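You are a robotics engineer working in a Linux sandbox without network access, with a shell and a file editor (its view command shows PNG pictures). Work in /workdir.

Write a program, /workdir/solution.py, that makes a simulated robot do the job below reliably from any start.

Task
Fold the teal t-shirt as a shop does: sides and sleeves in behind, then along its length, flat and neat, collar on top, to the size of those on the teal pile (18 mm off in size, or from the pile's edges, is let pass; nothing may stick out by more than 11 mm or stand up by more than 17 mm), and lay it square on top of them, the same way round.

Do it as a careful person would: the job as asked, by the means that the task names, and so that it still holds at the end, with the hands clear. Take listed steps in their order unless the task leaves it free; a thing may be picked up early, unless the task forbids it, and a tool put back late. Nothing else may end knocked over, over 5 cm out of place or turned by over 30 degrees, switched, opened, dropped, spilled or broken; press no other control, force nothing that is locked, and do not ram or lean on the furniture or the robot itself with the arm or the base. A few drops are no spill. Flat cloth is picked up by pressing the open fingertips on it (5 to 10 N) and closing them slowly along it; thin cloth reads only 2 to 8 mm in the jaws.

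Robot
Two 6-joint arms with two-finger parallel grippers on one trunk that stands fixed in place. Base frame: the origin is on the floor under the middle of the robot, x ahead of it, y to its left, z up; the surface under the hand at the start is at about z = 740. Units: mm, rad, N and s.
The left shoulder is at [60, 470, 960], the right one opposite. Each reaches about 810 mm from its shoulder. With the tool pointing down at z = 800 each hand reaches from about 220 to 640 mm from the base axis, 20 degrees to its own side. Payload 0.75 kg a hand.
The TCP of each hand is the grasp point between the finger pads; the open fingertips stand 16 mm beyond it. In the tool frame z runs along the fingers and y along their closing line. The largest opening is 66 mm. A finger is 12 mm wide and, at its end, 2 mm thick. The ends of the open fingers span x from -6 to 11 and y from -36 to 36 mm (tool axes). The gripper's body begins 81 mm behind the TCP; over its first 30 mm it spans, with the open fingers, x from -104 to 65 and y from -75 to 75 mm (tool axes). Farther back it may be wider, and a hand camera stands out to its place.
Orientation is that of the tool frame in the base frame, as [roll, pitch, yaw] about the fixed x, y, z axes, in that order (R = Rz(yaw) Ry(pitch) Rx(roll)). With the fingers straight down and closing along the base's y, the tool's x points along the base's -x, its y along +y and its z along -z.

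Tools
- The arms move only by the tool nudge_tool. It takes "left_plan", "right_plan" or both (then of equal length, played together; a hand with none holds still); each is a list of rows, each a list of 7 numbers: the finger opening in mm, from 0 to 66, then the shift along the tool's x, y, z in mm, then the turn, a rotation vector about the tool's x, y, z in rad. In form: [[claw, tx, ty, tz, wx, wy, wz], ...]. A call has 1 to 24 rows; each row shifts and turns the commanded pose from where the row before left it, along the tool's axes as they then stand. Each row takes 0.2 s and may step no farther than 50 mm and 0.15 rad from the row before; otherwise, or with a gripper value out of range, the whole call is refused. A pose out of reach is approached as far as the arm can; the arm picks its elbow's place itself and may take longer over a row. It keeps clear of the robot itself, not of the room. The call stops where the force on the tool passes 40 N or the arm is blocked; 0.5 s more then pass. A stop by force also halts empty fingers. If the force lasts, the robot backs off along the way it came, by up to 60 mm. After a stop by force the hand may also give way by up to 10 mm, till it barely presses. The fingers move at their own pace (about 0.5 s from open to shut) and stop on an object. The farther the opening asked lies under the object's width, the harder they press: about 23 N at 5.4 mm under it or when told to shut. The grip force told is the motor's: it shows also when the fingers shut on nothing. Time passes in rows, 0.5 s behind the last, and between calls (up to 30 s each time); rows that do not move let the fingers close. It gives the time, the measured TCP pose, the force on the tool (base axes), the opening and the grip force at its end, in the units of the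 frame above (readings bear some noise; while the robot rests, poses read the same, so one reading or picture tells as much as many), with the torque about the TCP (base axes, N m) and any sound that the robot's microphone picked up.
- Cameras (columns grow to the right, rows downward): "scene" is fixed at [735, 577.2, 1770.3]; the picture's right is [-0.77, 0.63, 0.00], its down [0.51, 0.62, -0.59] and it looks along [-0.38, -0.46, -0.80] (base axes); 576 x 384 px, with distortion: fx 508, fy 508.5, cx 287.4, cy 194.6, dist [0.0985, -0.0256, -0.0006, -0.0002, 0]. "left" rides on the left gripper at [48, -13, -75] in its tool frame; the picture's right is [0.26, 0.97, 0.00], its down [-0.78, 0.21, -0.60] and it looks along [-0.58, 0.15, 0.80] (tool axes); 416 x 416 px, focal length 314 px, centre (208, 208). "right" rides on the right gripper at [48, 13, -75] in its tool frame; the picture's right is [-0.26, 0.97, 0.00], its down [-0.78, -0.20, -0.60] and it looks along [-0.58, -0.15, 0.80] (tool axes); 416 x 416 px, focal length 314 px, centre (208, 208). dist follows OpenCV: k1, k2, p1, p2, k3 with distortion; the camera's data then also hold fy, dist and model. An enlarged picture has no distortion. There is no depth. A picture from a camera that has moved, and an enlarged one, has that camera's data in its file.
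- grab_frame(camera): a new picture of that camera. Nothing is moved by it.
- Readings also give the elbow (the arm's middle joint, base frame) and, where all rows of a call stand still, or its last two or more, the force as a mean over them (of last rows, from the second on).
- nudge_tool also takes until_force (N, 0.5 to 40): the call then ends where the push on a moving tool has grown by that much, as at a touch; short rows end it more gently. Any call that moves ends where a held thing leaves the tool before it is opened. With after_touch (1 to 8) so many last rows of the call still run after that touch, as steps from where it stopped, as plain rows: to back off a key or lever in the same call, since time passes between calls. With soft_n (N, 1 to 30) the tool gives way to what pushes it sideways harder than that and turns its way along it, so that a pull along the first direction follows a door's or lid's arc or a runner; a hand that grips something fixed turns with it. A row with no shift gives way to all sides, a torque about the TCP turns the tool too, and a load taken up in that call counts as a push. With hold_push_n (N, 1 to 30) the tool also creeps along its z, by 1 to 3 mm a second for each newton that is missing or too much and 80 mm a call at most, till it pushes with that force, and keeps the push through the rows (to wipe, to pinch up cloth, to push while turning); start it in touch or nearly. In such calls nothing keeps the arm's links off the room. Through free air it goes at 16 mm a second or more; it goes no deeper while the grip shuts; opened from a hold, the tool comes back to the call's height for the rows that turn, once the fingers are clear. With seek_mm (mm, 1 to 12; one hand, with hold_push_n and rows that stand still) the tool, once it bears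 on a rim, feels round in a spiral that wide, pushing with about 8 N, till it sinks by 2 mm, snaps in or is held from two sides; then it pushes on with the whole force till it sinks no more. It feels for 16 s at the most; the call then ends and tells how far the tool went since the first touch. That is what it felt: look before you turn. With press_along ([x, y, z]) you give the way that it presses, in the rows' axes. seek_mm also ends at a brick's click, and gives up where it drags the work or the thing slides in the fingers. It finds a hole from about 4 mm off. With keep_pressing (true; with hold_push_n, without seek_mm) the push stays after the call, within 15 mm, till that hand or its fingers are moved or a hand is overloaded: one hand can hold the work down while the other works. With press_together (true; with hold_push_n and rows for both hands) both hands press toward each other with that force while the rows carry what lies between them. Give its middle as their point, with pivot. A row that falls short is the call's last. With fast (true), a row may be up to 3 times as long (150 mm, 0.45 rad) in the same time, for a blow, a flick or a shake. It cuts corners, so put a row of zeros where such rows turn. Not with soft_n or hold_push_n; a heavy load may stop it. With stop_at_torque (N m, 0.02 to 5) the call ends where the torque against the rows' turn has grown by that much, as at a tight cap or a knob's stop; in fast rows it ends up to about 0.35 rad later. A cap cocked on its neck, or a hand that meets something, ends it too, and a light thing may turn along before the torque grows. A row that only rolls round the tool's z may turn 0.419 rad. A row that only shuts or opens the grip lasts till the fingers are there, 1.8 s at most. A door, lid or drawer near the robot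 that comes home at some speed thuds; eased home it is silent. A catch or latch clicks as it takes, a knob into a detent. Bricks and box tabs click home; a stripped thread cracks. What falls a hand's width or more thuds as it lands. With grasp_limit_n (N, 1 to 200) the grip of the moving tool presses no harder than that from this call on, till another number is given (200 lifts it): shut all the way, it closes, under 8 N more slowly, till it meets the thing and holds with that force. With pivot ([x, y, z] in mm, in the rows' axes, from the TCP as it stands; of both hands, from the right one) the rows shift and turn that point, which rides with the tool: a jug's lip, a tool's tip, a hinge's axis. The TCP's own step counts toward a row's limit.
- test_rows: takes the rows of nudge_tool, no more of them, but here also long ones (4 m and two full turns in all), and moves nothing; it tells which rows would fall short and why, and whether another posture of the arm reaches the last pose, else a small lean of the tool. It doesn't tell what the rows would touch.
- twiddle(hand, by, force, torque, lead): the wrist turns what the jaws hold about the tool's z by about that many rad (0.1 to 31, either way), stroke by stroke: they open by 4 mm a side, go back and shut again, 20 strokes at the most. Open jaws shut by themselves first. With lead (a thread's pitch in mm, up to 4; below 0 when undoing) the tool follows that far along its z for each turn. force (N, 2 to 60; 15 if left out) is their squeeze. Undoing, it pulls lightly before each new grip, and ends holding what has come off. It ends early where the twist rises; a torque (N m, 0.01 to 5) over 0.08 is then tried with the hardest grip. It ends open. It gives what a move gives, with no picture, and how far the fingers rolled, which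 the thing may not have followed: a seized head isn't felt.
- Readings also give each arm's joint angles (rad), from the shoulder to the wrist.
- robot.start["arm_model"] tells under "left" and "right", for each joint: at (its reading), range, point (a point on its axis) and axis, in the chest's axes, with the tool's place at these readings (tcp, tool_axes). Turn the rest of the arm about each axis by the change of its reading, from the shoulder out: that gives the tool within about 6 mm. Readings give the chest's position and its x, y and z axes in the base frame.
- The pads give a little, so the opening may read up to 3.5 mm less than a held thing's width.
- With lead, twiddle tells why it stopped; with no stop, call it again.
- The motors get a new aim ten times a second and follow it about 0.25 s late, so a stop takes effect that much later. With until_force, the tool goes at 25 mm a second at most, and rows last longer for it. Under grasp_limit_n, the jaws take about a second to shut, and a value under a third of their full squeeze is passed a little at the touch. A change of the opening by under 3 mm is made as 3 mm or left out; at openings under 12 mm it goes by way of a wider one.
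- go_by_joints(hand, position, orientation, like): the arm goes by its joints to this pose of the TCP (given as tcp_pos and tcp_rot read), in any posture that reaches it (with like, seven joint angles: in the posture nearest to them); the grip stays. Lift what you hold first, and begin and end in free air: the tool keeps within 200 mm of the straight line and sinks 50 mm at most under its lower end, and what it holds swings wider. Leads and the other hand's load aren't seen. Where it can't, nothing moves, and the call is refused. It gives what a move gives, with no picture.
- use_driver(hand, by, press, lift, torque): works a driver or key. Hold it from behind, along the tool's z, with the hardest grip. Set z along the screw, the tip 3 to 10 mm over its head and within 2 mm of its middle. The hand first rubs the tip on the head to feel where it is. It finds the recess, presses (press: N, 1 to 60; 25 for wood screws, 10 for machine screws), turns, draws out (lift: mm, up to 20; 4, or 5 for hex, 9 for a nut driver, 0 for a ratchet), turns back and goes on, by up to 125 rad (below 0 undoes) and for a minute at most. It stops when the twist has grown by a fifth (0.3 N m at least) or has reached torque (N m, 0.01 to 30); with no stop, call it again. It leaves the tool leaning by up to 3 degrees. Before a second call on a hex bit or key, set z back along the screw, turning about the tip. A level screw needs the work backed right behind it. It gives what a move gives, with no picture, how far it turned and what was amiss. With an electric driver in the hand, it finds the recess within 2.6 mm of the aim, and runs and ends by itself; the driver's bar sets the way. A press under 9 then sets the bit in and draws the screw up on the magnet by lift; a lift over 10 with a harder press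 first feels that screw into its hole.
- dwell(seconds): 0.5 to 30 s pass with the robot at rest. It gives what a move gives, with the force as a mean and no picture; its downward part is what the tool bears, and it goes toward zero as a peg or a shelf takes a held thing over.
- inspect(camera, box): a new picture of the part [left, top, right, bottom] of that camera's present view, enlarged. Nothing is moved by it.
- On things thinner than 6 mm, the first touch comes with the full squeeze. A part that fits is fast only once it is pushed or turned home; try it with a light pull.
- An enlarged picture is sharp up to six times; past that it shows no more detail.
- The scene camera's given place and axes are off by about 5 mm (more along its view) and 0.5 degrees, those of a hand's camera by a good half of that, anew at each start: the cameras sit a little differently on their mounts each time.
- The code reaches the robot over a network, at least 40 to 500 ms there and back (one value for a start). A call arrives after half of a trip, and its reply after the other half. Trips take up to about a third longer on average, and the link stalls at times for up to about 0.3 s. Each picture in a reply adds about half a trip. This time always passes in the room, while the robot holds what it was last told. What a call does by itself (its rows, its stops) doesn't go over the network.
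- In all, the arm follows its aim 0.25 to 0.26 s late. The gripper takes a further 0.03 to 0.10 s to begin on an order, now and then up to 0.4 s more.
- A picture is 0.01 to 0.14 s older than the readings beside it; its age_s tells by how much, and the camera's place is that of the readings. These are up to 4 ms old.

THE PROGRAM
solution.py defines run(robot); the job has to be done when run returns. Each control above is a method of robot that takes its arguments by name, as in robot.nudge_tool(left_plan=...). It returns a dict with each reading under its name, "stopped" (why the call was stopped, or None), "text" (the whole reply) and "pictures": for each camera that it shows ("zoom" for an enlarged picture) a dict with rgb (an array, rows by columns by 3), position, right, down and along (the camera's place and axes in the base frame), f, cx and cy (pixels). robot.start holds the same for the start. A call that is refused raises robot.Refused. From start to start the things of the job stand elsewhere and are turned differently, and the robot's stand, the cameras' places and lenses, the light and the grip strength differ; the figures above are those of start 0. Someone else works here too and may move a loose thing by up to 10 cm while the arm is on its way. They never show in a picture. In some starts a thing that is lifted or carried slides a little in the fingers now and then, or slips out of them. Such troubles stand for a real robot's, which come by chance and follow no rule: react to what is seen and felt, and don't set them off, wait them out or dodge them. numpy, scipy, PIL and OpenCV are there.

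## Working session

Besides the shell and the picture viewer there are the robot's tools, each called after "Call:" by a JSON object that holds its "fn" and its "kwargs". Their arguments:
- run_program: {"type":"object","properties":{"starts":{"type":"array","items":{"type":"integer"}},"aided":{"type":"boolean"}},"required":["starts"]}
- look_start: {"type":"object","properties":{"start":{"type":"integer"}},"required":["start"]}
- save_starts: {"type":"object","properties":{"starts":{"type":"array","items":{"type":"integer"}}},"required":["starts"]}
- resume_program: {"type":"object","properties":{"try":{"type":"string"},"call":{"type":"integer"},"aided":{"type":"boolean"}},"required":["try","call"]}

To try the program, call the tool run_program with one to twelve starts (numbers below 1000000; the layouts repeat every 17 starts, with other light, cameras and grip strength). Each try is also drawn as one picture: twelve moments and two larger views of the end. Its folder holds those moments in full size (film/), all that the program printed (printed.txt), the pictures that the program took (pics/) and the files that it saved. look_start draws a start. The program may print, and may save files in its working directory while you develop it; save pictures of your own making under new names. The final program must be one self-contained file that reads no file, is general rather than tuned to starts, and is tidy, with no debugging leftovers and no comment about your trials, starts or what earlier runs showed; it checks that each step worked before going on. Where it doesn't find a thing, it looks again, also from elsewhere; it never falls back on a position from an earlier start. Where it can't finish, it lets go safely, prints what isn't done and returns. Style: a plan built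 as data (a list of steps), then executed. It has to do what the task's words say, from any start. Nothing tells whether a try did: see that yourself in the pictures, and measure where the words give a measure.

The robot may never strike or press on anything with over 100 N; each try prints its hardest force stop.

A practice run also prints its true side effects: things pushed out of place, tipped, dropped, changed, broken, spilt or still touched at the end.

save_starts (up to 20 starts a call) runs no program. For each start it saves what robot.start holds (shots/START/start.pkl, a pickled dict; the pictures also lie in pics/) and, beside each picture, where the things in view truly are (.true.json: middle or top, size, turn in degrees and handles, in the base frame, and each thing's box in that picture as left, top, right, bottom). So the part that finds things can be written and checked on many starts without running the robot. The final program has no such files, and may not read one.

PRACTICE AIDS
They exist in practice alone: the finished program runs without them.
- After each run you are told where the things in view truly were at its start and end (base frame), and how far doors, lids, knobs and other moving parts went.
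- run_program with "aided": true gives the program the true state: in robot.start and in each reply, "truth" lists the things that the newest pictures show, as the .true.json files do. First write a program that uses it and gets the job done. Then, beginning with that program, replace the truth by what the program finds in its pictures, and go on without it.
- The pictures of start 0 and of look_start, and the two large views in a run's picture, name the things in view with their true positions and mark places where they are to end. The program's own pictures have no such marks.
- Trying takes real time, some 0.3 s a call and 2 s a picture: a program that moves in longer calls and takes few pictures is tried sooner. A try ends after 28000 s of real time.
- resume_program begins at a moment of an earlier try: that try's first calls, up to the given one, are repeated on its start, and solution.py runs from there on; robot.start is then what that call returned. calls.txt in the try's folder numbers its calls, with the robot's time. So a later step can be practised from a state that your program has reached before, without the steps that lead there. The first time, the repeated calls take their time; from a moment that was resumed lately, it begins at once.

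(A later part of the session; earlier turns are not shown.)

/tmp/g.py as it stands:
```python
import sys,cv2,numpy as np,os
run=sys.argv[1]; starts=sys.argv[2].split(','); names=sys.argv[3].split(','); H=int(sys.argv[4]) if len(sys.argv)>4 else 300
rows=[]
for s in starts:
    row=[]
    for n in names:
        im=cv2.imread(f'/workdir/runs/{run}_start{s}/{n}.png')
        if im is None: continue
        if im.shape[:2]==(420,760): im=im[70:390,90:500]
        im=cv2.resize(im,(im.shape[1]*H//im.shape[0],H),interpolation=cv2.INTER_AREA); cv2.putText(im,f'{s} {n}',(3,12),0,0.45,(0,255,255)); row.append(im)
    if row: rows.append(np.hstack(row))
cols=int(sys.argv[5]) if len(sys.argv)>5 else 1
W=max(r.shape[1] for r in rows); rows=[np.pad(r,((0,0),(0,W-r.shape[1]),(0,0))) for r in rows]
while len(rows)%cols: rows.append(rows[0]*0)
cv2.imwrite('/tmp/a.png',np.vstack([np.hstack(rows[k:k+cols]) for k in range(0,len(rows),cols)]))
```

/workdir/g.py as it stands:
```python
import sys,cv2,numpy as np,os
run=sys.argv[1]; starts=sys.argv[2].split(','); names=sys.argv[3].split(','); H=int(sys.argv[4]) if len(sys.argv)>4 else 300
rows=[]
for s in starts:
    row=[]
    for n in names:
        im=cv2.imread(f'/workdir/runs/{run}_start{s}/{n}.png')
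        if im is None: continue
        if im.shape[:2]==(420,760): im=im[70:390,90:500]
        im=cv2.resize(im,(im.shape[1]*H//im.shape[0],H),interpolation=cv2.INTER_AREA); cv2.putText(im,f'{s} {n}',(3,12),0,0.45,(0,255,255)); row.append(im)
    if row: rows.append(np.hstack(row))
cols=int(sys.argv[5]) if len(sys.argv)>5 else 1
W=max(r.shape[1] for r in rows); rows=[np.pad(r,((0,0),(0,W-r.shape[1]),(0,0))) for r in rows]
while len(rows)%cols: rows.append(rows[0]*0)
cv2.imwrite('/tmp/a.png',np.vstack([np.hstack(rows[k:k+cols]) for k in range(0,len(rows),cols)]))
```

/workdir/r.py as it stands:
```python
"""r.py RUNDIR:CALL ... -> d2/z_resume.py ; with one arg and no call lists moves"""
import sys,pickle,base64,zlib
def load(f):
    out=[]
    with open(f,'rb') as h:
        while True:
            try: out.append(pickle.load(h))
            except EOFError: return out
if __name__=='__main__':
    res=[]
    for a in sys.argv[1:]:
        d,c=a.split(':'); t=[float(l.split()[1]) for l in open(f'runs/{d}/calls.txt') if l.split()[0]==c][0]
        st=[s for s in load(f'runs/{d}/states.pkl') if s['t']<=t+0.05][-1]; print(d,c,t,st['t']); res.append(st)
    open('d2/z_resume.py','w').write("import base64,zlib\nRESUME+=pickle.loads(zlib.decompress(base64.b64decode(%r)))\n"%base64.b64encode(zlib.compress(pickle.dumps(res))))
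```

View /tmp/a.png

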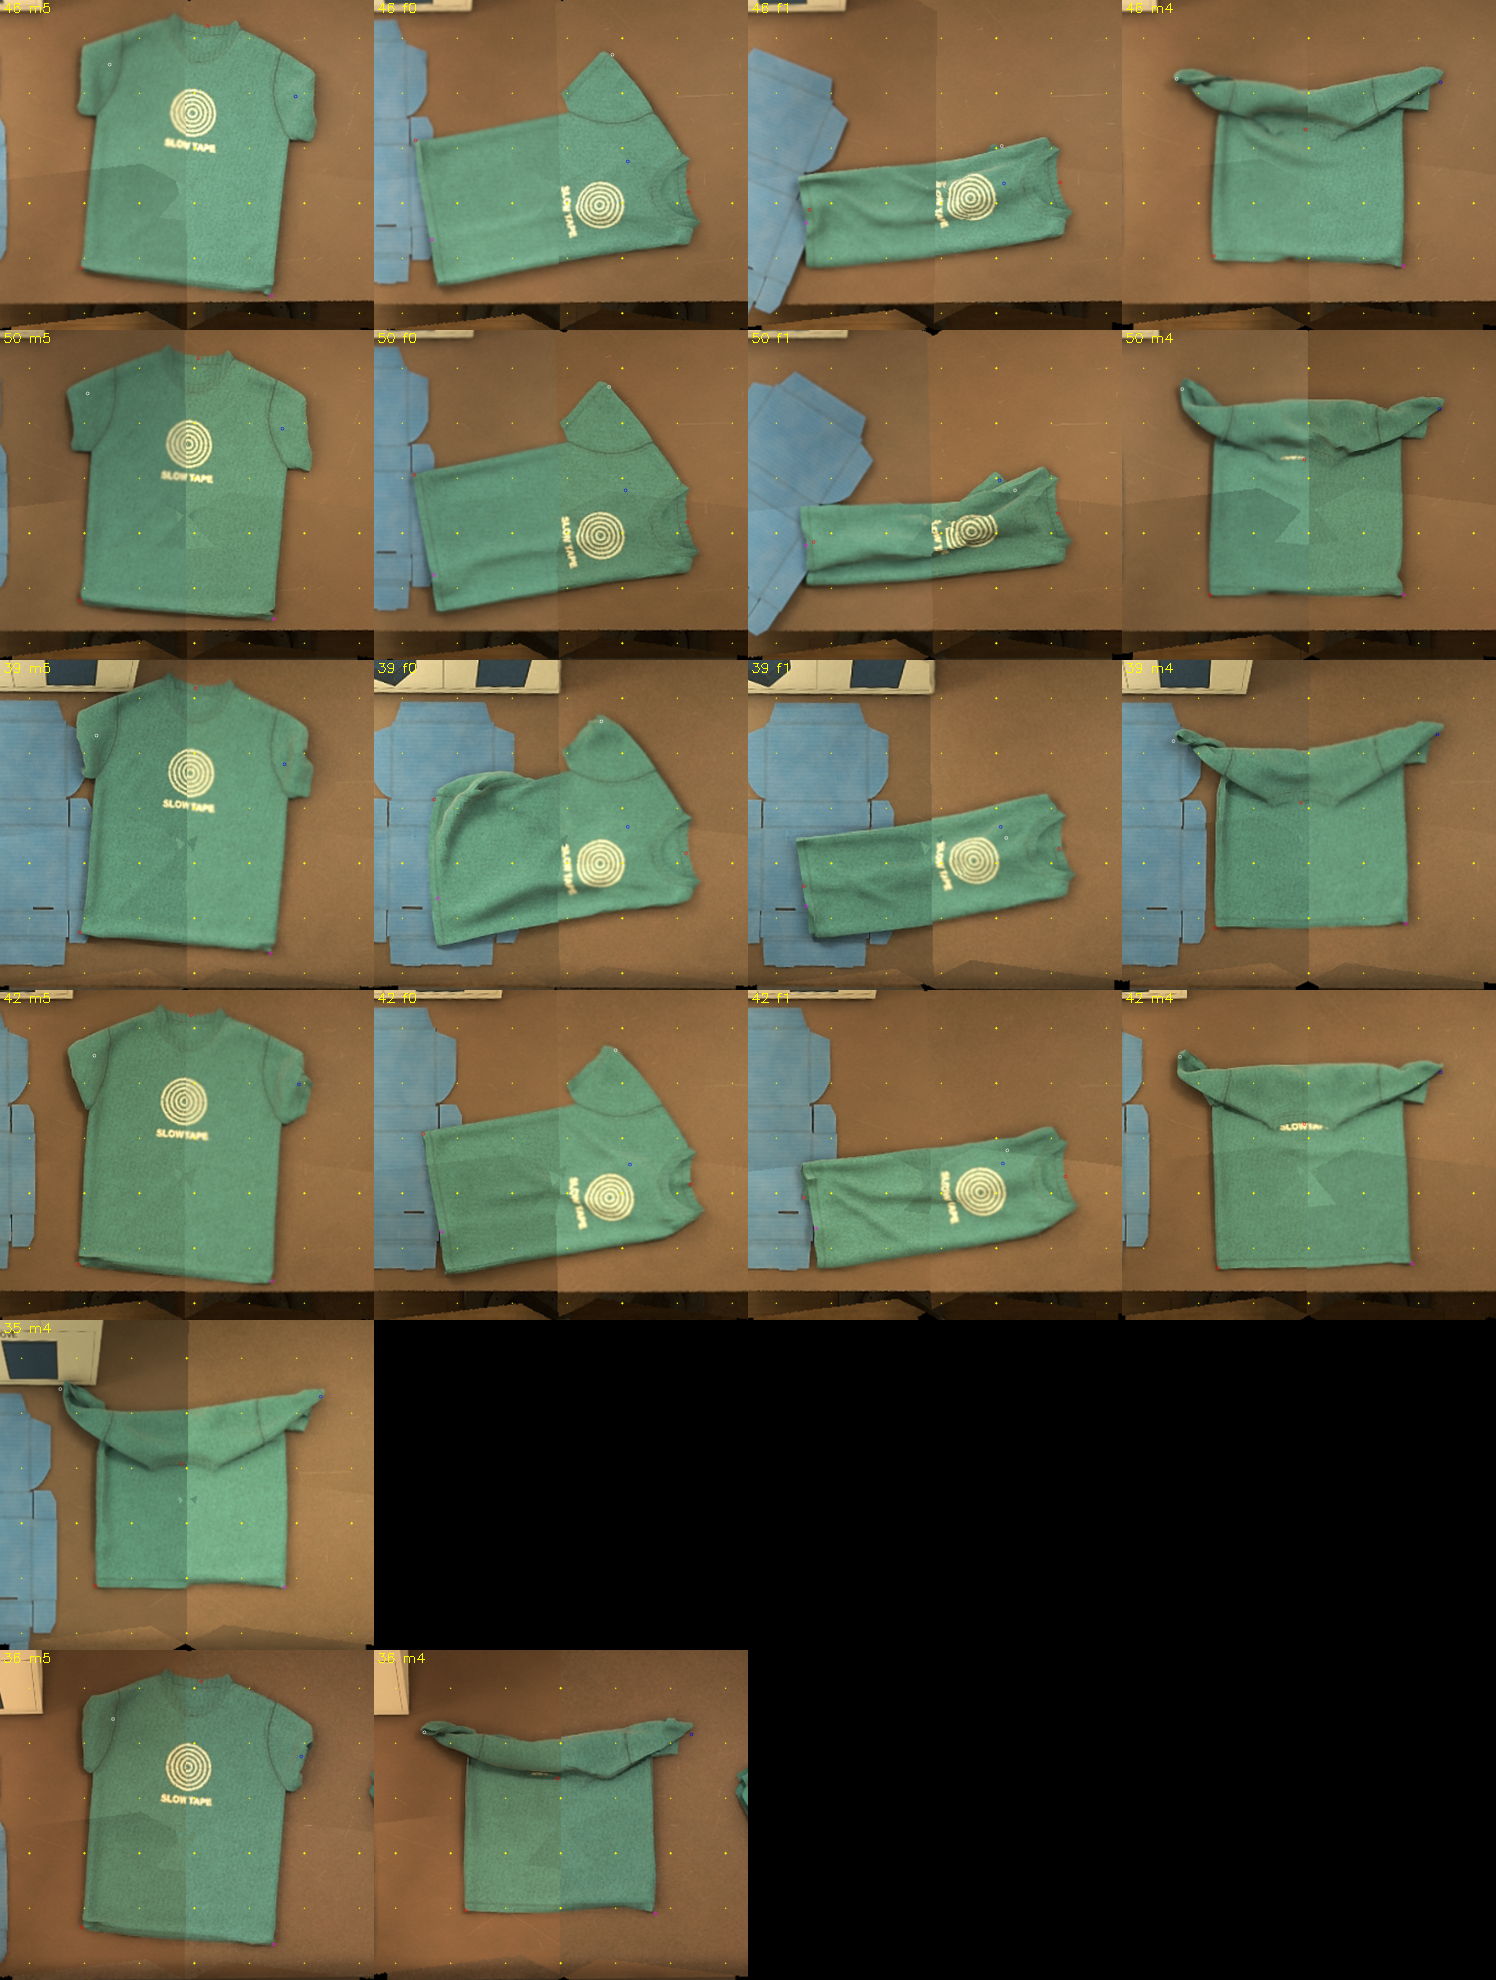

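```bash
cd /workdir; sed -n '/STEP lay it flat by its hem/,$p' runs/023_start35/log.txt | grep -v TRUTH | cut -c1-250; echo ======; sed -n '/face down/,$p' runs/023_start36/log.txt | grep -v TRUTH | cut -c1-250 | head -90
```

```text
STEP lay it flat by its hem
TAKE left [303. 146.] -1.58 0 [302.92 145.9  756.    -0.    -0.    -1.58]
TAKE right [ 301. -164.] 1.56 0 [ 301.08 -164.1   756.      0.      0.      1.56]
 t 139.4   | l [301. 154. 846.] [-0.   -0.04 -1.45] err [-1.  4.  2.] F [-0.8, 2.2, 0.0] gap 34.0 | r [ 302. -170.  844.] [-0.    0.04  1.44] err [ 1. -2. -0.] F [-2.3, -1.1, 0.4] gap 34.0
 t 140.9   | l [303. 146. 780.] [ 0.   -0.01 -1.57] err [ 2. -2.  6.] F [0.0, -0.8, 2.0] gap 34.0 | r [ 304. -164.  779.] [0.01 0.01 1.56] err [5. 3. 5.] F [0.3, 0.7, 1.1] gap 34.0
 t 148.1   | l [301. 145. 759.] [ 0.01 -0.01 -1.58] err [ 2. -6.  5.] F [-0.6, 1.4, 8.2] gap 1.9 | r [ 299. -165.  757.] [0.01 0.01 1.57] err [5. 5. 3.] F [-0.2, 0.3, 7.7] gap 4.1
   pinch miss left [-2.2 -1.3  2.6] gap 1.9
   pinch miss right [-1.4 -0.4  0.6] gap 4.1
PAIR [300.2  -9.9] 309.1 1.567
 t 153.2 stopped in row 20 (left hand): the held thing left the tool; the commanded pose is now the measured one  | l [ 635.  161. 1236.] [ 0.88 -0.78 -1.59] err [-82.   3.  21.] F [0.2, 0.0, 1.3] gap 0.8 | r [ 636. -173. 1230.] [0.83 0.73 1.55] err 
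TROUBLE lay it flat by its hem stopped in row 20 (left hand): the held thing left the tool; the commanded pose is now the measured one
 t 154.8   | r [ 639. -171. 1221.] [0.83 0.74 1.55] err [  4.   2. -10.] F [5.9, 3.1, 3.7] gap 65.9
 t 156.3   | r [ 640. -173. 1307.] [1.14 0.88 1.54] err [  5.  -0. -13.] F [3.4, 1.6, 1.6] gap 65.9
 t 159.7   | r [ 364. -329. 1058.] [0.38 0.18 0.43] err [ 4.  1. -2.] F [1.2, 0.5, 0.4] gap 65.9
 t 165.4   | l [ 363.   91. 1031.] [ 0.25 -0.3  -0.9 ] err [ 1. -3. -5.] F [2.1, -2.8, 0.8] gap 0.8
 t 167.5   | l [384. 186. 839.] [ 0.32 -0.27 -0.72] err [ 4. -4.  9.] F [0.8, -0.1, 0.7] gap 0.8
 t 169.3   | l [384. 187. 837.] [ 0.32 -0.27 -0.72] err [ 4. -3.  7.] F [0.6, -0.8, 0.7] gap 65.6
 t 170.9   | l [377. 191. 951.] [ 0.3  -0.26 -0.72] err [-3.  1. -9.] F [-0.7, -0.5, -0.9] gap 65.6
 t 175.6   | l [ 338.  230. 1167.] [-0.01 -0.85  1.3 ] err [-2. -1. -6.] F [1.2, 0.3, -1.7] gap 65.6 | r [ 338. -154. 1172.] [ 0.01  0.85 -1.31] err [-1. -4. -2.] F [-1.5, -1.0, -2.5] gap 65.9
  view 23 left
  view 24 right
 t 178.3   | l [ 470.  226. 1148.] [ 0.23 -0.87  1.16] err [-7. -4.  1.] F [-1.5, 0.1, -0.8] gap 65.6 | r [ 472. -150. 1148.] [ 0.23  0.87 -1.17] err [-4.  1.  0.] F [-2.8, -1.3, -2.3] gap 65.9
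  view 25 left
  view 26 right
STEP take the shirt by a corner
TROUBLE take the shirt by a corner the shirt lies out of reach
 t 183.3   | l [ 471.  226. 1149.] [ 0.23 -0.88  1.16] err [-6. -5.  2.] F [-1.9, 0.1, -1.8] gap 65.9 | r [ 473. -150. 1149.] [ 0.23  0.87 -1.17] err [-3.  0.  1.] F [-2.3, 0.5, -0.5] gap 65.9
 t 184.7   | l [ 472.  228. 1241.] [ 0.23 -0.88  1.15] err [-5. -2.  4.] F [-3.8, 0.6, -2.9] gap 65.9 | r [ 473. -150. 1238.] [ 0.24  0.87 -1.16] err [-4. -0.  0.] F [-4.4, -1.2, -3.4] gap 65.9
 t 188.6   | l [ 361.  329. 1062.] [ 0.37 -0.18 -0.42] err [ 1. -1.  2.] F [2.4, -0.5, 0.1] gap 65.9 | r [ 360. -329. 1061.] [0.37 0.18 0.42] err [0. 2. 1.] F [2.8, 0.3, 0.7] gap 65.9
 t 192.8   | l [ 335.  231. 1173.] [ 0.   -0.86  1.29] err [-5.  1. -1.] F [-1.7, -0.1, -1.5] gap 65.9 | r [ 336. -155. 1173.] [ 0.01  0.85 -1.3 ] err [-4. -4. -1.] F [-2.1, -2.3, -0.7] gap 65.9
  view 27 left
  view 28 right
 t 195.5   | l [ 470.  229. 1148.] [ 0.23 -0.87  1.16] err [-6. -1.  0.] F [-3.6, 0.5, -1.6] gap 65.9 | r [ 472. -151. 1149.] [ 0.23  0.87 -1.17] err [-5. -1.  2.] F [-2.6, -0.8, -0.8] gap 65.9
  view 29 left
  view 30 right
STEP take the shirt by a corner
TROUBLE take the shirt by a corner the shirt lies out of reach
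HOME None [ 450.52828979 -518.93933105    0.54678888]
======
TROUBLE lay it flat by its hem the shirt lies face down
 t 156.3   | l [ 473.  203. 1150.] [ 0.22 -0.87  1.16] err [-4. -3.  2.] F [-2.8, 0.1, -1.6] gap 65.7 | r [ 473. -177. 1150.] [ 0.23  0.88 -1.17] err [-3. -2.  3.] F [-0.9, -1.0, -0.3] gap 65.9
 t 157.4   | l [ 474.  202. 1240.] [ 0.22 -0.87  1.16] err [-2. -3.  3.] F [-4.0, 1.4, -3.1] gap 65.7 | r [ 472. -180. 1239.] [ 0.22  0.88 -1.16] err [-5. -4.  2.] F [-3.8, -0.2, -2.8] gap 65.9
 t 161.1   | l [ 360.  327. 1065.] [ 0.36 -0.17 -0.43] err [ 0. -3.  5.] F [2.3, -1.3, 0.7] gap 65.7 | r [ 359. -332. 1064.] [0.36 0.18 0.43] err [-1. -2.  4.] F [2.0, 0.9, 1.7] gap 65.9
 t 165.1   | l [ 337.  231. 1176.] [-0.   -0.85  1.3 ] err [-3.  1.  3.] F [-2.6, 0.6, -2.5] gap 65.7 | r [ 336. -157. 1173.] [-0.    0.86 -1.31] err [-3. -6. -1.] F [-2.6, -0.8, -2.6] gap 65.9
  view 27 left
  view 28 right
 t 166.8   | l [ 470.  228. 1152.] [ 0.22 -0.86  1.17] err [-6. -3.  4.] F [-3.4, 1.0, -1.5] gap 65.7 | r [ 471. -152. 1148.] [ 0.22  0.88 -1.16] err [-5. -2.  0.] F [-3.1, -0.9, -1.6] gap 65.9
  view 29 left
  view 30 right
STEP take the shirt by a corner
 t 170.3   | l [ 254. -115.  929.] [-0.09 -0.79  1.35] err [-6. -0. -4.] F [-1.5, 3.2, -0.2] gap 65.7 | r [ 386. -277. 1034.] [ 0.05  1.22 -1.23] err [-2.  1.  7.] F [0.6, 1.6, 1.2] gap 65.9
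 t 171.1   | l [ 253. -115.  929.] [-0.09 -0.79  1.35] err [-6. -0. -4.] F [-1.0, 3.0, 0.4] gap 65.7
  view 31 left
 t 176.8   | l [ 255. -120.  847.] [-0.3  -0.47 -1.64] err [-3.  1.  0.] F [-1.4, 0.9, 0.8] gap 43.7
 t 178.8   | l [ 257. -119.  772.] [-0.35 -0.39 -2.27] err [-1.  3.  1.] F [-2.6, 4.8, 1.3] gap 43.7
 t 180.9   | l [ 261. -128.  759.] [-0.34 -0.42 -2.27] err [ 1. -3.  3.] F [-0.8, 0.5, 6.7] gap 3.1
   pinch miss left [ 3.9 -0.7  5.6] gap 3.1
STEP take the opposite corner
 t 185.9   | l [ 319. -116. 1349.] [ 0.62 -1.37 -1.16] err [-1. -5. -6.] F [-1.5, 4.4, -4.3] gap 2.9 | r [ 382. -326. 1031.] [ 0.05  1.22 -1.24] err [-5.  1.  4.] F [-1.2, 0.4, 0.5] gap 65.9
 t 191.5   | l [ 363.  150. 1158.] [ 0.27 -0.27 -0.8 ] err [-1. -6. -2.] F [2.3, -2.7, 1.0] gap 2.9 | r [ 383. -251. 1020.] [ 0.04  1.18 -1.24] err [-3.  1.  6.] F [0.4, -0.6, 1.2] gap 65.9
 t 194.0   | l [400. 387. 966.] [ 0.39 -0.1  -0.24] err [-0. -3.  6.] F [0.7, -0.2, 1.2] gap 2.9 | r [ 361. -102.  998.] [ 0.04  0.93 -1.29] err [-4. -3.  3.] F [-1.4, -2.0, -1.0] gap 65.9
 t 194.7   | r [ 361. -102.  998.] [ 0.04  0.93 -1.29] err [-3. -2.  3.] F [-1.7, -2.0, -1.3] gap 65.9
  view 32 right
 t 200.4   | r [324.  40. 841.] [0.   0.03 1.47] err [-2. -1.  3.] F [-2.2, -5.1, 0.4] gap 44.1
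 t 201.5   | r [324.  49. 783.] [0.01 0.01 1.59] err [1. 2. 9.] F [1.1, 1.7, -0.1] gap 44.1
 t 208.7   | r [329.  49. 758.] [0.02 0.02 1.6 ] err [5. 4. 7.] F [-1.7, -4.3, 8.7] gap 6.5
   pinch miss right [ 3.5 -0.9  1.8] gap 6.5
 t 210.7   | l [399. 389. 964.] [ 0.39 -0.09 -0.24] err [-1. -1.  4.] F [1.5, 0.1, -0.3] gap 65.9
 t 211.6   | l [397. 389. 996.] [ 0.37 -0.09 -0.24] err [-3. -1. -4.] F [-1.2, 0.3, -1.0] gap 65.9
 t 217.0   | r [ 339.   58. 1142.] [0.31 0.56 1.15] err [ -4.   3. -15.] F [3.0, 6.3, 2.4] gap 3.6 | l [ 387.  324. 1035.] [ 0.05 -1.21  1.21] err [-0. -4.  7.] F [0.6, -0.2, 0.9] gap 65.9
 t 219.4   | r [ 323.  111. 1344.] [0.62 1.38 1.15] err [  3.   1. -11.] F [2.2, 2.5, 2.4] gap 3.6 | l [ 387.  324. 1034.] [ 0.05 -1.21  1.21] err [-1. -4.  7.] F [0.8, -0.3, 0.1] gap 65.9
 t 224.9   | r [ 364. -150. 1152.] [0.26 0.28 0.8 ] err [-0.  6. -8.] F [3.1, 2.0, 1.2] gap 3.6 | l [ 386.  252. 1020.] [ 0.04 -1.17  1.23] err [ 0. -0.  6.] F [0.4, -0.1, 0.7] gap 65.9
 t 227.1   | r [ 399. -389.  962.] [0.39 0.11 0.23] err [-1.  1.  2.] F [0.0, 0.4, 0.4] gap 3.6 | l [364. 102. 996.] [ 0.03 -0.92  1.27] err [-1.  2.  1.] F [-2.3, 1.9, -0.3] gap 65.9
 t 227.8   | l [364. 102. 995.] [ 0.04 -0.92  1.27] err [-1.  2. -0.] F [-2.4, 1.3, 0.5] gap 65.9
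  view 33 left
 t 233.4   | l [349. -37. 831.] [ 0.    0.01 -1.55] err [ 3.  4. -0.] F [-3.2, 6.2, 0.1] gap 43.9
 t 234.4   | l [351. -40. 777.] [ 0.01  0.01 -1.56] err [4. 1. 3.] F [0.6, 0.5, 1.4] gap 43.9
 t 246.3   | l [349. -43. 756.] [ 0.02 -0.   -1.56] err [ 7. -2.  1.] F [1.0, 1.0, 7.9] gap 4.2
   pinch miss left [ 1.6  0.6 -0. ] gap 4.2
 t 247.9   | l [342. -38. 883.] [ 0.01  0.01 -1.56] err [  0.   4. -13.] F [0.2, 1.4, -1.2] gap 4.2 | r [ 378. -353. 1069.] [0.35 0.15 0.36] err [ -2.  -3. -11.] F [-0.5, 0.2, -2.3] gap 3.6
STEP take both sleeves
 t 253.3   | l [528. 357. 931.] [ 0.38 -0.1  -0.24] err [-6. -3.  4.] F [-4.2, -0.4, -0.3] gap 4.0 | r [ 525. -125.  923.] [0.31 0.24 0.64] err [-8.  5. -3.] F [-4.2, -2.8, -1.2] gap 3.6
 t 254.2   | l [585. 355. 874.] [ 0.38 -0.09 -0.22] err [-5. -5.  4.] F [-2.5, -0.2, -0.7] gap 4.0 | r [ 583. -126.  866.] [0.32 0.22 0.58] err [-7.  4. -4.] F [-4.3, -2.9, -0.2] gap 3.6
 t 260.2   | r [ 358.  -78. 1040.] [ 0.05  0.93 -1.27] err [ 2.  1. -6.] F [2.6, 2.0, -0.8] gap 65.9
  view 34 right
 t 261.9   | r [ 502. -152.  992.] [ 0.05  0.93 -1.28] err [-5. -2. -3.] F [-3.0, -0.9, -0.5] gap 65.9
  view 35 right
 t 266.2   | r [596. -71. 768.] [0.73 0.03 0.04] err [-1. -1. -2.] F [-4.4, -3.8, 2.4] gap 44.1
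 t 268.4   | r [600. -62. 761.] [0.77 0.05 0.03] err [4. 7. 5.] F [-2.5, -2.4, 9.1] gap 3.6
   pinch miss right [-2.4  6.3  9.9] gap 3.6
 t 273.6   | l [ 358.  307. 1049.] [ 0.05 -0.93  1.26] err [ 2. -2.  4.] F [1.4, -0.5, 0.4] gap 65.9
  view 36 left
 t 277.6  SHORT | l [509.  20. 856.] [ 0.5  -0.38 -0.3 ] err [-3.  6.  4.] F [-2.2, 2.8, 0.3] gap 44.1
   NOTE left hand out of reach, approached as far as the arm can: row 16 (row 16: the arm would meet the other arm; short by 3.0 mm and 0.017 rad)
 t 278.5  SHORT | l [517.  10. 849.] [ 0.51 -0.36 -0.36] err [-5. 15.  9.] F [-1.7, 2.8, 0.6] gap 44.1
   NOTE left hand out of reach, approached as far as the arm can: row 1 (row 1: the arm would meet the other arm; short by 11.0 mm and 0.052 rad)
 t 279.2  SHORT | l [517.   9. 849.] [ 0.51 -0.36 -0.36] err [-14.  33.  50.] F [-2.8, 2.8, 1.0] gap 44.1
   NOTE left hand out of reach, approached as far as the arm can: row 1 (row 1: the arm would meet the other arm; short by 49.0 mm and 0.14 rad)
 t 280.0  SHORT | l [517.   9. 849.] [ 0.52 -0.36 -0.36] err [-11.  21.  44.] F [-1.3, 2.1, 0.7] gap 44.1
   NOTE left hand out of reach, approached as far as the arm can: row 1 (row 1: the arm would meet the other arm; short by 36.0 mm and 0.052 rad)
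 t 280.7  SHORT | l [517.   9. 849.] [ 0.52 -0.36 -0.36] err [-11.  21.  44.] F [-1.7, 1.7, 0.8] gap 44.1
   NOTE left hand out of reach, approached as far as the arm can: row 1 (row 1: the arm would meet the other arm; short by 38.0 mm and 0.052 rad)
 t 281.5  SHORT | l [517.   9. 849.] [ 0.52 -0.36 -0.36] err [-11.  21.  44.] F [-2.2, 1.1, 0.4] gap 44.1
   NOTE left hand out of reach, approached as far as the arm can: row 1 (row 1: the arm would meet the other arm; short by 35.0 mm and 0.052 rad)
TROUBLE take both sleeves a hand fell short of its aim
STEP start over
 t 283.3   | l [518.   9. 849.] [ 0.52 -0.36 -0.36] err [-8.  9.  9.] F [-2.8, 2.1, 0.4] gap 65.9
 t 284.4   | l [515.  13. 920.] [ 0.49 -0.35 -0.37] err [-11.  13. -11.] F [0.0, -0.2, -1.7] gap 65.9
 t 286.8   | l [ 354.  346. 1056.] [ 0.33 -0.23 -0.41] err [-6. 17. -4.] F [1.3, -1.0, 0.7] gap 65.9
 t 292.2   | r [ 336.   66. 1220.] [0.41 0.79 1.09] err [-2.  0. -6.] F [-3.0, -5.9, -4.3] gap 2.9
 t 295.0   | r [381. 190. 828.] [0.34 0.69 1.12] err [ 1.  0. -2.] F [-1.4, -2.7, -0.6] gap 2.9
 t 296.9   | r [382. 192. 828.] [0.34 0.7  1.12] err [ 2.  3. -2.] F [0.2, 0.1, 1.2] gap 65.9
 t 298.3   | r [380. 191. 938.] [0.37 0.77 1.12] err [ -0.   1. -22.] F [2.5, 7.2, -0.7] gap 65.9
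 t 303.1   | l [ 337.  256. 1175.] [-0.03 -0.92  1.33] err [-2. 25.  1.] F [-2.0, 0.2, -1.6] gap 65.9 | r [ 341. -151. 1164.] [-0.01  0.85 -1.31] err [ 2.  0. -9.] F [2.3, 0.5, -0.1] gap 65.9
  view 37 left
  view 38 right
 t 304.6   | l [ 473.  240. 1144.] [ 0.2  -0.91  1.21] err [-3. 10. -4.] F [-2.8, 0.9, -2.3] gap 65.9 | r [ 472. -153. 1139.] [ 0.21  0.87 -1.17] err [-4. -2. -8.] F [-2.1, -2.3, -0.9] gap 65.9
  view 39 left
  view 40 right
HOME None [ 468.00003052 -450.00006104    0.46364759]
```

```bash
cd /workdir; cat ld.py; for s in 34 37 42 46; do grep -A1 -E "^PAT|^PACKET" runs/023_start$s/log.txt | grep -E "PAT|top_z" | sed -E "s/.*'centre': (\[[^]]*\]).*'top_z': ([0-9.]*).*/  \1 \2/" | tr '\n' ' '; echo; done
```

```text
import sys,os,pickle,numpy as np,cv2
sys.path.insert(0,'/workdir')
import solution as S
from r import load
np.set_printoptions(suppress=True,precision=2,linewidth=200)
S.log=lambda *a:None
def views(d):
    out=[]
    for k in load(f'/workdir/runs/{d}/views.pkl'):
        v=S.View.__new__(S.View)
        pic=dict(rgb=k['rgb'],position=k['eye'],right=k['rot'][:,0],down=k['rot'][:,1],along=k['rot'][:,2],f=k['focal'],cx=k['centre'][0]+.5,cy=k['centre'][1]+.5)
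        q=S.pose_of(k['hand'],*S.tool_at(S.SHOULDER[k['hand']],k['joints']))
        v.__init__(k['hand'],pic,q); v.__dict__.update(k); out.append(v)
    return out
  [383.0, -243.0, 798.0] 826.0 PAT (-90, -58) PAT (-90, 58) PAT (45, -58) PAT (45, 58)   [384.0, -242.0, 796.0] 819.0 
  [387.0, -251.0, 798.0] 825.0 PAT (-90, -58) PAT (-90, 58) PAT (45, -58) PAT (45, 58)   [390.0, -250.0, 796.0] 821.0 
  [380.0, -259.0, 796.0] 821.0 PAT (-90, -58) PAT (-90, 58) PAT (45, -58) PAT (45, 58)   [382.0, -258.0, 794.0] 818.0 
  [392.0, -246.0, 796.0] 823.0 PAT (-90, -58) PAT (-90, 58) PAT (45, -58) PAT (45, 58)   [394.0, -246.0, 794.0] 818.0 
```

```bash
cd /workdir; for s in 34 37 42 46; do sed -n '/^PACKET g1/,/^PACKET g2/p' runs/023_start$s/log.txt | grep -E "^PAT|top_z|^ t " | sed -E "s/.*'centre': (\[[^]]*\]).*'top_z': ([0-9.]*).*/  TOP \1 \2/" | cut -c1-120 | grep -vE "\| l " ; echo; done | head -90; python3 - <<'E'
import cv2,numpy as np
rows=[]
for ss in ((34,37,39),(41,42,44),(45,48,36)):
    r=[]
    for s in ss:
        for n in ('sl',):
            im=cv2.imread(f'/workdir/runs/023_start{s}/{n}.png')
            if im is None: im=cv2.imread(f'/workdir/runs/023_start41/sr.png')
            im=cv2.resize(im[::-1,::-1][150:360,10:370],None,fx=1.8,fy=1.8,interpolation=cv2.INTER_CUBIC); cv2.putText(im,str(s),(3,14),0,.6,(0,0,255)); r.append(im)
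    rows.append(np.hstack(r))
cv2.imwrite('/tmp/a.png',np.vstack(rows))
E
```

```text
  TOP [383.0, -243.0, 798.0] 826.0
 t 368.7   | r [ 317. -322.  822.] [0.14 0.29 1.13] err [  2.  10. -10.] F [0.4, 0.8, 1.5] gap 29.9
 t 369.9   | r [ 310. -325.  884.] [0.11 0.28 1.14] err [ -5.   8. -19.] F [-0.4, -0.2, -0.9] gap 29.9
PAT (-90, -58)
  TOP [383.0, -243.0, 797.0] 826.0
 t 373.9   | r [ 278. -215.  813.] [0.14 0.29 1.13] err [  4.   7. -20.] F [0.5, -0.1, 2.5] gap 29.9
 t 375.2   | r [ 273. -222.  871.] [0.12 0.27 1.13] err [ -1.   1. -31.] F [0.2, 0.1, -0.2] gap 29.9
PAT (-90, 58)
  TOP [383.0, -243.0, 797.0] 825.0
 t 379.4   | r [ 442. -277.  811.] [0.13 0.3  1.14] err [  2.   9. -22.] F [-2.1, -0.7, 8.0] gap 29.8
 t 380.7   | r [ 438. -280.  864.] [0.1  0.27 1.14] err [ -3.   5. -38.] F [0.3, 0.4, -2.0] gap 29.9
PAT (45, -58)
  TOP [384.0, -242.0, 796.0] 821.0
 t 384.7   | r [ 404. -169.  810.] [0.13 0.29 1.13] err [  3.   7. -22.] F [-1.7, -2.0, 8.3] gap 29.9
 t 386.0   | r [ 397. -176.  859.] [0.11 0.27 1.14] err [ -4.   1. -43.] F [0.3, 0.1, -2.0] gap 29.9
PAT (45, 58)
  TOP [384.0, -242.0, 796.0] 819.0
 t 392.2   | r [ 396. -215. 1121.] [ 0.52  0.65 -1.76] err [ -1.   3. -42.] F [0.5, -1.3, -2.1] gap 65.9
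 t 393.5   | r [ 397. -220. 1142.] [ 0.55  0.68 -2.01] err [ -1.   2. -43.] F [0.4, 0.7, -1.1] gap 65.9
  TOP [384.0, -242.0, 796.0] 819.0

  TOP [387.0, -251.0, 798.0] 825.0
 t 338.6   | r [ 327. -326.  817.] [0.15 0.28 1.08] err [  8.  12. -15.] F [1.0, 0.1, 1.6] gap 29.9
 t 339.6   | r [ 319. -329.  878.] [0.13 0.27 1.09] err [  0.   8. -24.] F [-0.2, -0.2, -0.8] gap 29.9
PAT (-90, -58)
  TOP [387.0, -251.0, 798.0] 825.0
 t 343.1   | r [ 295. -214.  808.] [0.16 0.28 1.08] err [ 10.  14. -25.] F [0.9, 0.4, 2.9] gap 29.9
 t 344.2   | r [ 288. -218.  868.] [0.14 0.26 1.08] err [  3.   9. -35.] F [0.9, -0.6, -1.5] gap 29.9
PAT (-90, 58)
  TOP [386.0, -251.0, 798.0] 825.0
 t 347.6   | r [ 457. -282.  807.] [0.16 0.28 1.07] err [  9.  16. -26.] F [-1.6, -1.1, 8.8] gap 30.1
 t 348.6   | r [ 446. -286.  858.] [0.12 0.27 1.09] err [ -2.  12. -44.] F [0.0, -0.7, -0.8] gap 29.9
PAT (45, -58)
  TOP [390.0, -251.0, 796.0] 821.0
 t 351.8   | r [ 422. -174.  805.] [0.15 0.28 1.08] err [  8.  13. -27.] F [-1.6, -2.2, 8.6] gap 29.9
 t 352.9   | r [ 413. -179.  857.] [0.12 0.26 1.08] err [  0.   8. -45.] F [-0.4, 0.6, -1.9] gap 29.9
PAT (45, 58)
  TOP [390.0, -250.0, 796.0] 821.0
 t 358.4   | r [ 411. -220. 1117.] [ 0.54  0.63 -1.8 ] err [  3.   8. -45.] F [-0.5, 1.2, -2.4] gap 66.0
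 t 359.5   | r [ 410. -223. 1138.] [ 0.58  0.65 -2.05] err [  2.   8. -46.] F [0.2, 0.2, -1.1] gap 66.0
  TOP [390.0, -250.0, 796.0] 821.0

  TOP [380.0, -259.0, 796.0] 821.0
 t 409.2   | r [ 313. -333.  821.] [0.16 0.27 1.01] err [  7.   9. -11.] F [-0.1, 0.8, 1.4] gap 29.9
 t 410.6   | r [ 309. -335.  883.] [0.14 0.27 1.02] err [  3.   7. -19.] F [0.3, 0.3, -0.2] gap 29.9
PAT (-90, -58)
  TOP [380.0, -259.0, 796.0] 821.0
 t 415.2   | r [ 287. -222.  810.] [0.16 0.27 1.01] err [  8.   7. -22.] F [1.1, 0.7, 1.1] gap 29.9
 t 416.7   | r [ 281. -229.  870.] [0.15 0.26 1.01] err [  1.  -0. -32.] F [0.1, 0.3, -0.9] gap 29.9
PAT (-90, 58)
  TOP [380.0, -259.0, 796.0] 821.0
 t 421.5   | r [ 446. -303.  806.] [0.16 0.28 1.01] err [  9.   8. -26.] F [-1.4, -0.6, 8.7] gap 29.9
 t 422.9   | r [ 440. -306.  861.] [0.13 0.26 1.01] err [  3.   5. -41.] F [0.2, -1.3, -2.2] gap 29.9
PAT (45, -58)
  TOP [382.0, -259.0, 795.0] 820.0
 t 427.6   | r [ 417. -192.  806.] [0.17 0.28 1.01] err [  6.   6. -26.] F [-1.7, -1.1, 9.3] gap 29.9
 t 429.1   | r [ 411. -198.  859.] [0.14 0.25 1.02] err [ -0.   0. -43.] F [-0.1, -1.2, -0.6] gap 29.9
PAT (45, 58)
  TOP [382.0, -258.0, 794.0] 818.0
 t 435.8   | r [ 404. -237. 1129.] [ 0.56  0.64 -1.93] err [  3.   2. -44.] F [0.8, 0.6, -0.9] gap 66.0
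 t 437.1   | r [ 403. -241. 1141.] [ 0.58  0.65 -2.05] err [  2.   0. -43.] F [-0.6, -0.1, -1.7] gap 66.0
  TOP [382.0, -258.0, 794.0] 818.0

  TOP [392.0, -246.0, 796.0] 823.0
 t 329.6   | r [ 336. -330.  818.] [0.16 0.28 1.1 ] err [  9.   2. -14.] F [0.1, 0.0, 1.1] gap 29.9
 t 330.6   | r [ 325. -332.  877.] [0.13 0.28 1.12] err [ -2.   0. -25.] F [-0.6, 0.8, -1.5] gap 29.9
PAT (-90, -58)
  TOP [392.0, -246.0, 796.0] 822.0
 t 333.7   | r [ 300. -221.  809.] [0.16 0.29 1.1 ] err [ 10.   1. -23.] F [-0.1, -0.1, 2.4] gap 29.9
 t 334.7   | r [ 292. -227.  867.] [0.14 0.27 1.1 ] err [  1.  -5. -35.] F [0.2, -0.5, -0.9] gap 29.9
PAT (-90, 58)
  TOP [392.0, -246.0, 795.0] 822.0
 t 338.0   | r [ 462. -286.  807.] [0.16 0.29 1.11] err [  7.   3. -26.] F [-1.8, -1.4, 9.2] gap 30.1
 t 339.0   | r [ 453. -290.  856.] [0.12 0.28 1.11] err [ -2.  -1. -46.] F [-0.9, 0.3, -1.7] gap 29.9
PAT (45, -58)
  TOP [393.0, -247.0, 795.0] 821.0
 t 342.1   | r [ 427. -178.  807.] [0.16 0.29 1.1 ] err [  9.   1. -25.] F [-2.0, -1.0, 8.9] gap 29.9
 t 343.0   | r [ 417. -185.  859.] [0.13 0.26 1.11] err [ -2.  -6. -44.] F [0.1, -0.8, -2.2] gap 29.9
PAT (45, 58)
  TOP [394.0, -246.0, 794.0] 819.0
 t 348.5   | r [ 413. -225. 1119.] [ 0.55  0.63 -1.79] err [ -2.  -5. -44.] F [-1.3, 1.0, -1.7] gap 66.0
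 t 349.5   | r [ 413. -229. 1140.] [ 0.58  0.67 -2.03] err [ -2.  -5. -44.] F [0.3, -0.1, -1.9] gap 66.0
  TOP [394.0, -246.0, 794.0] 818.0
[ WARN:0@0.057] global loadsave.cpp:275 findDecoder imread_('/workdir/runs/023_start36/sl.png'): can't open/read file: check file path/integrity
```

View /tmp/a.png

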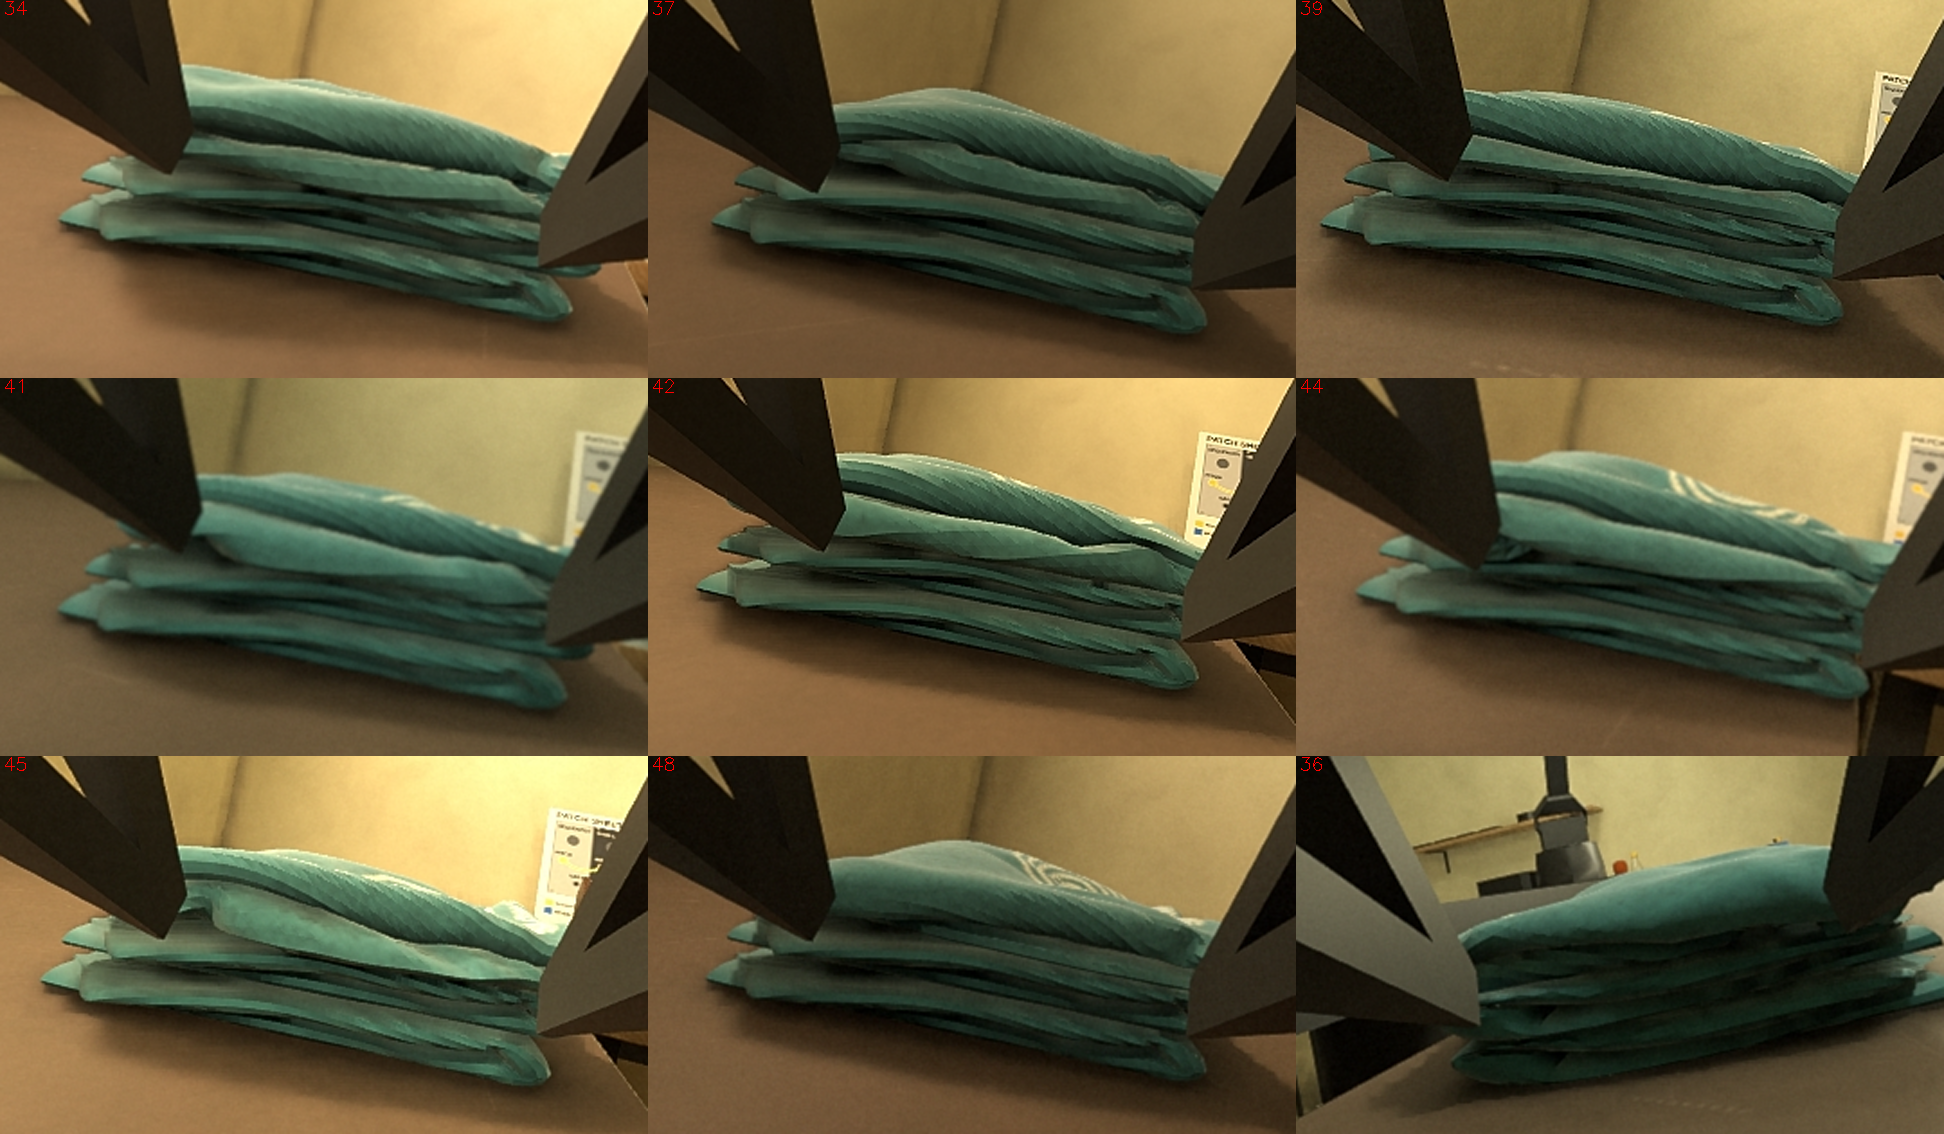

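```bash
cd /workdir; ls runs/023_start36/*.png | xargs -n1 basename | tr '\n' ' '; ls runs/023_start39/*.png | xargs -n1 basename | tr '\n' ' '; python3 g.py 023 36,39,44,48,35 m2,m2_1,m2_2,r,r_1 300 1 2>/dev/null; for d in runs/01[4-9]_* runs/023_*; do n=$(grep -c "STEP take both sleeves" $d/log.txt 2>/dev/null); m=$(ls $d/m2*.png 2>/dev/null | wc -l); if [ "$n" != "$m" -o "$n" != 1 ]; then echo $d $n $m $(grep TROUBLE $d/log.txt | cut -c1-90 | tr '\n' ';'); fi; done
```

```text
film.png m0.png m2.png m2_1.png m2_2.png m4.png m5.png r.png r_1.png f0.png f0_1.png f1.png film.png g1.png g1h.png g1z.png m0.png m2.png m2_1.png m2_2.png m4.png m4_1.png m5.png m5_1.png p.png p_1.png p_2.png p_3.png p_4.png r.png r_1.png sl.png runs/014_start0 0 1
runs/014_start1 0 1
runs/014_start11 0 1
runs/014_start13 0 1
runs/014_start15 0 1
runs/014_start16 0 1
runs/014_start3 0 1
runs/014_start4 0 1
runs/014_start5 0 1
runs/014_start6 0 1
runs/014_start7 0 1
runs/014_start9 0 1
runs/015_start0 0 1
runs/015_start1 0 1
runs/015_start11 0 1
runs/015_start13 0 1
runs/015_start15 0 1
runs/015_start16 0 1
runs/015_start2 0 1
runs/015_start4 0 1
runs/015_start5 0 1
runs/015_start6 0 1
runs/015_start7 0 1
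runs/015_start9 0 1
runs/016_start0 0 0
runs/017_start0 0 1
runs/017_start1 0 1
runs/017_start13 0 1
runs/017_start15 0 1
runs/017_start16 0 1
runs/017_start2 0 1
runs/017_start3 0 1
runs/017_start4 0 1
runs/017_start6 0 1
runs/017_start7 0 1
runs/017_start8 0 1
runs/017_start9 0 1
runs/018_start2 2 4 TROUBLE lay it flat by its hem the shirt does not lie flat;TROUBLE lay the shirt out by its sleeves stopped in row 11 (left hand): the held thing lef;
runs/023_start36 2 3 TROUBLE lay it flat by its hem the shirt lies face down;TROUBLE take both sleeves a hand fell short of its aim;
runs/023_start39 2 3 TROUBLE tuck in the first side and sleeve the first side is not tucked in well;TROUBLE check the folded shirt test of the start over;
```

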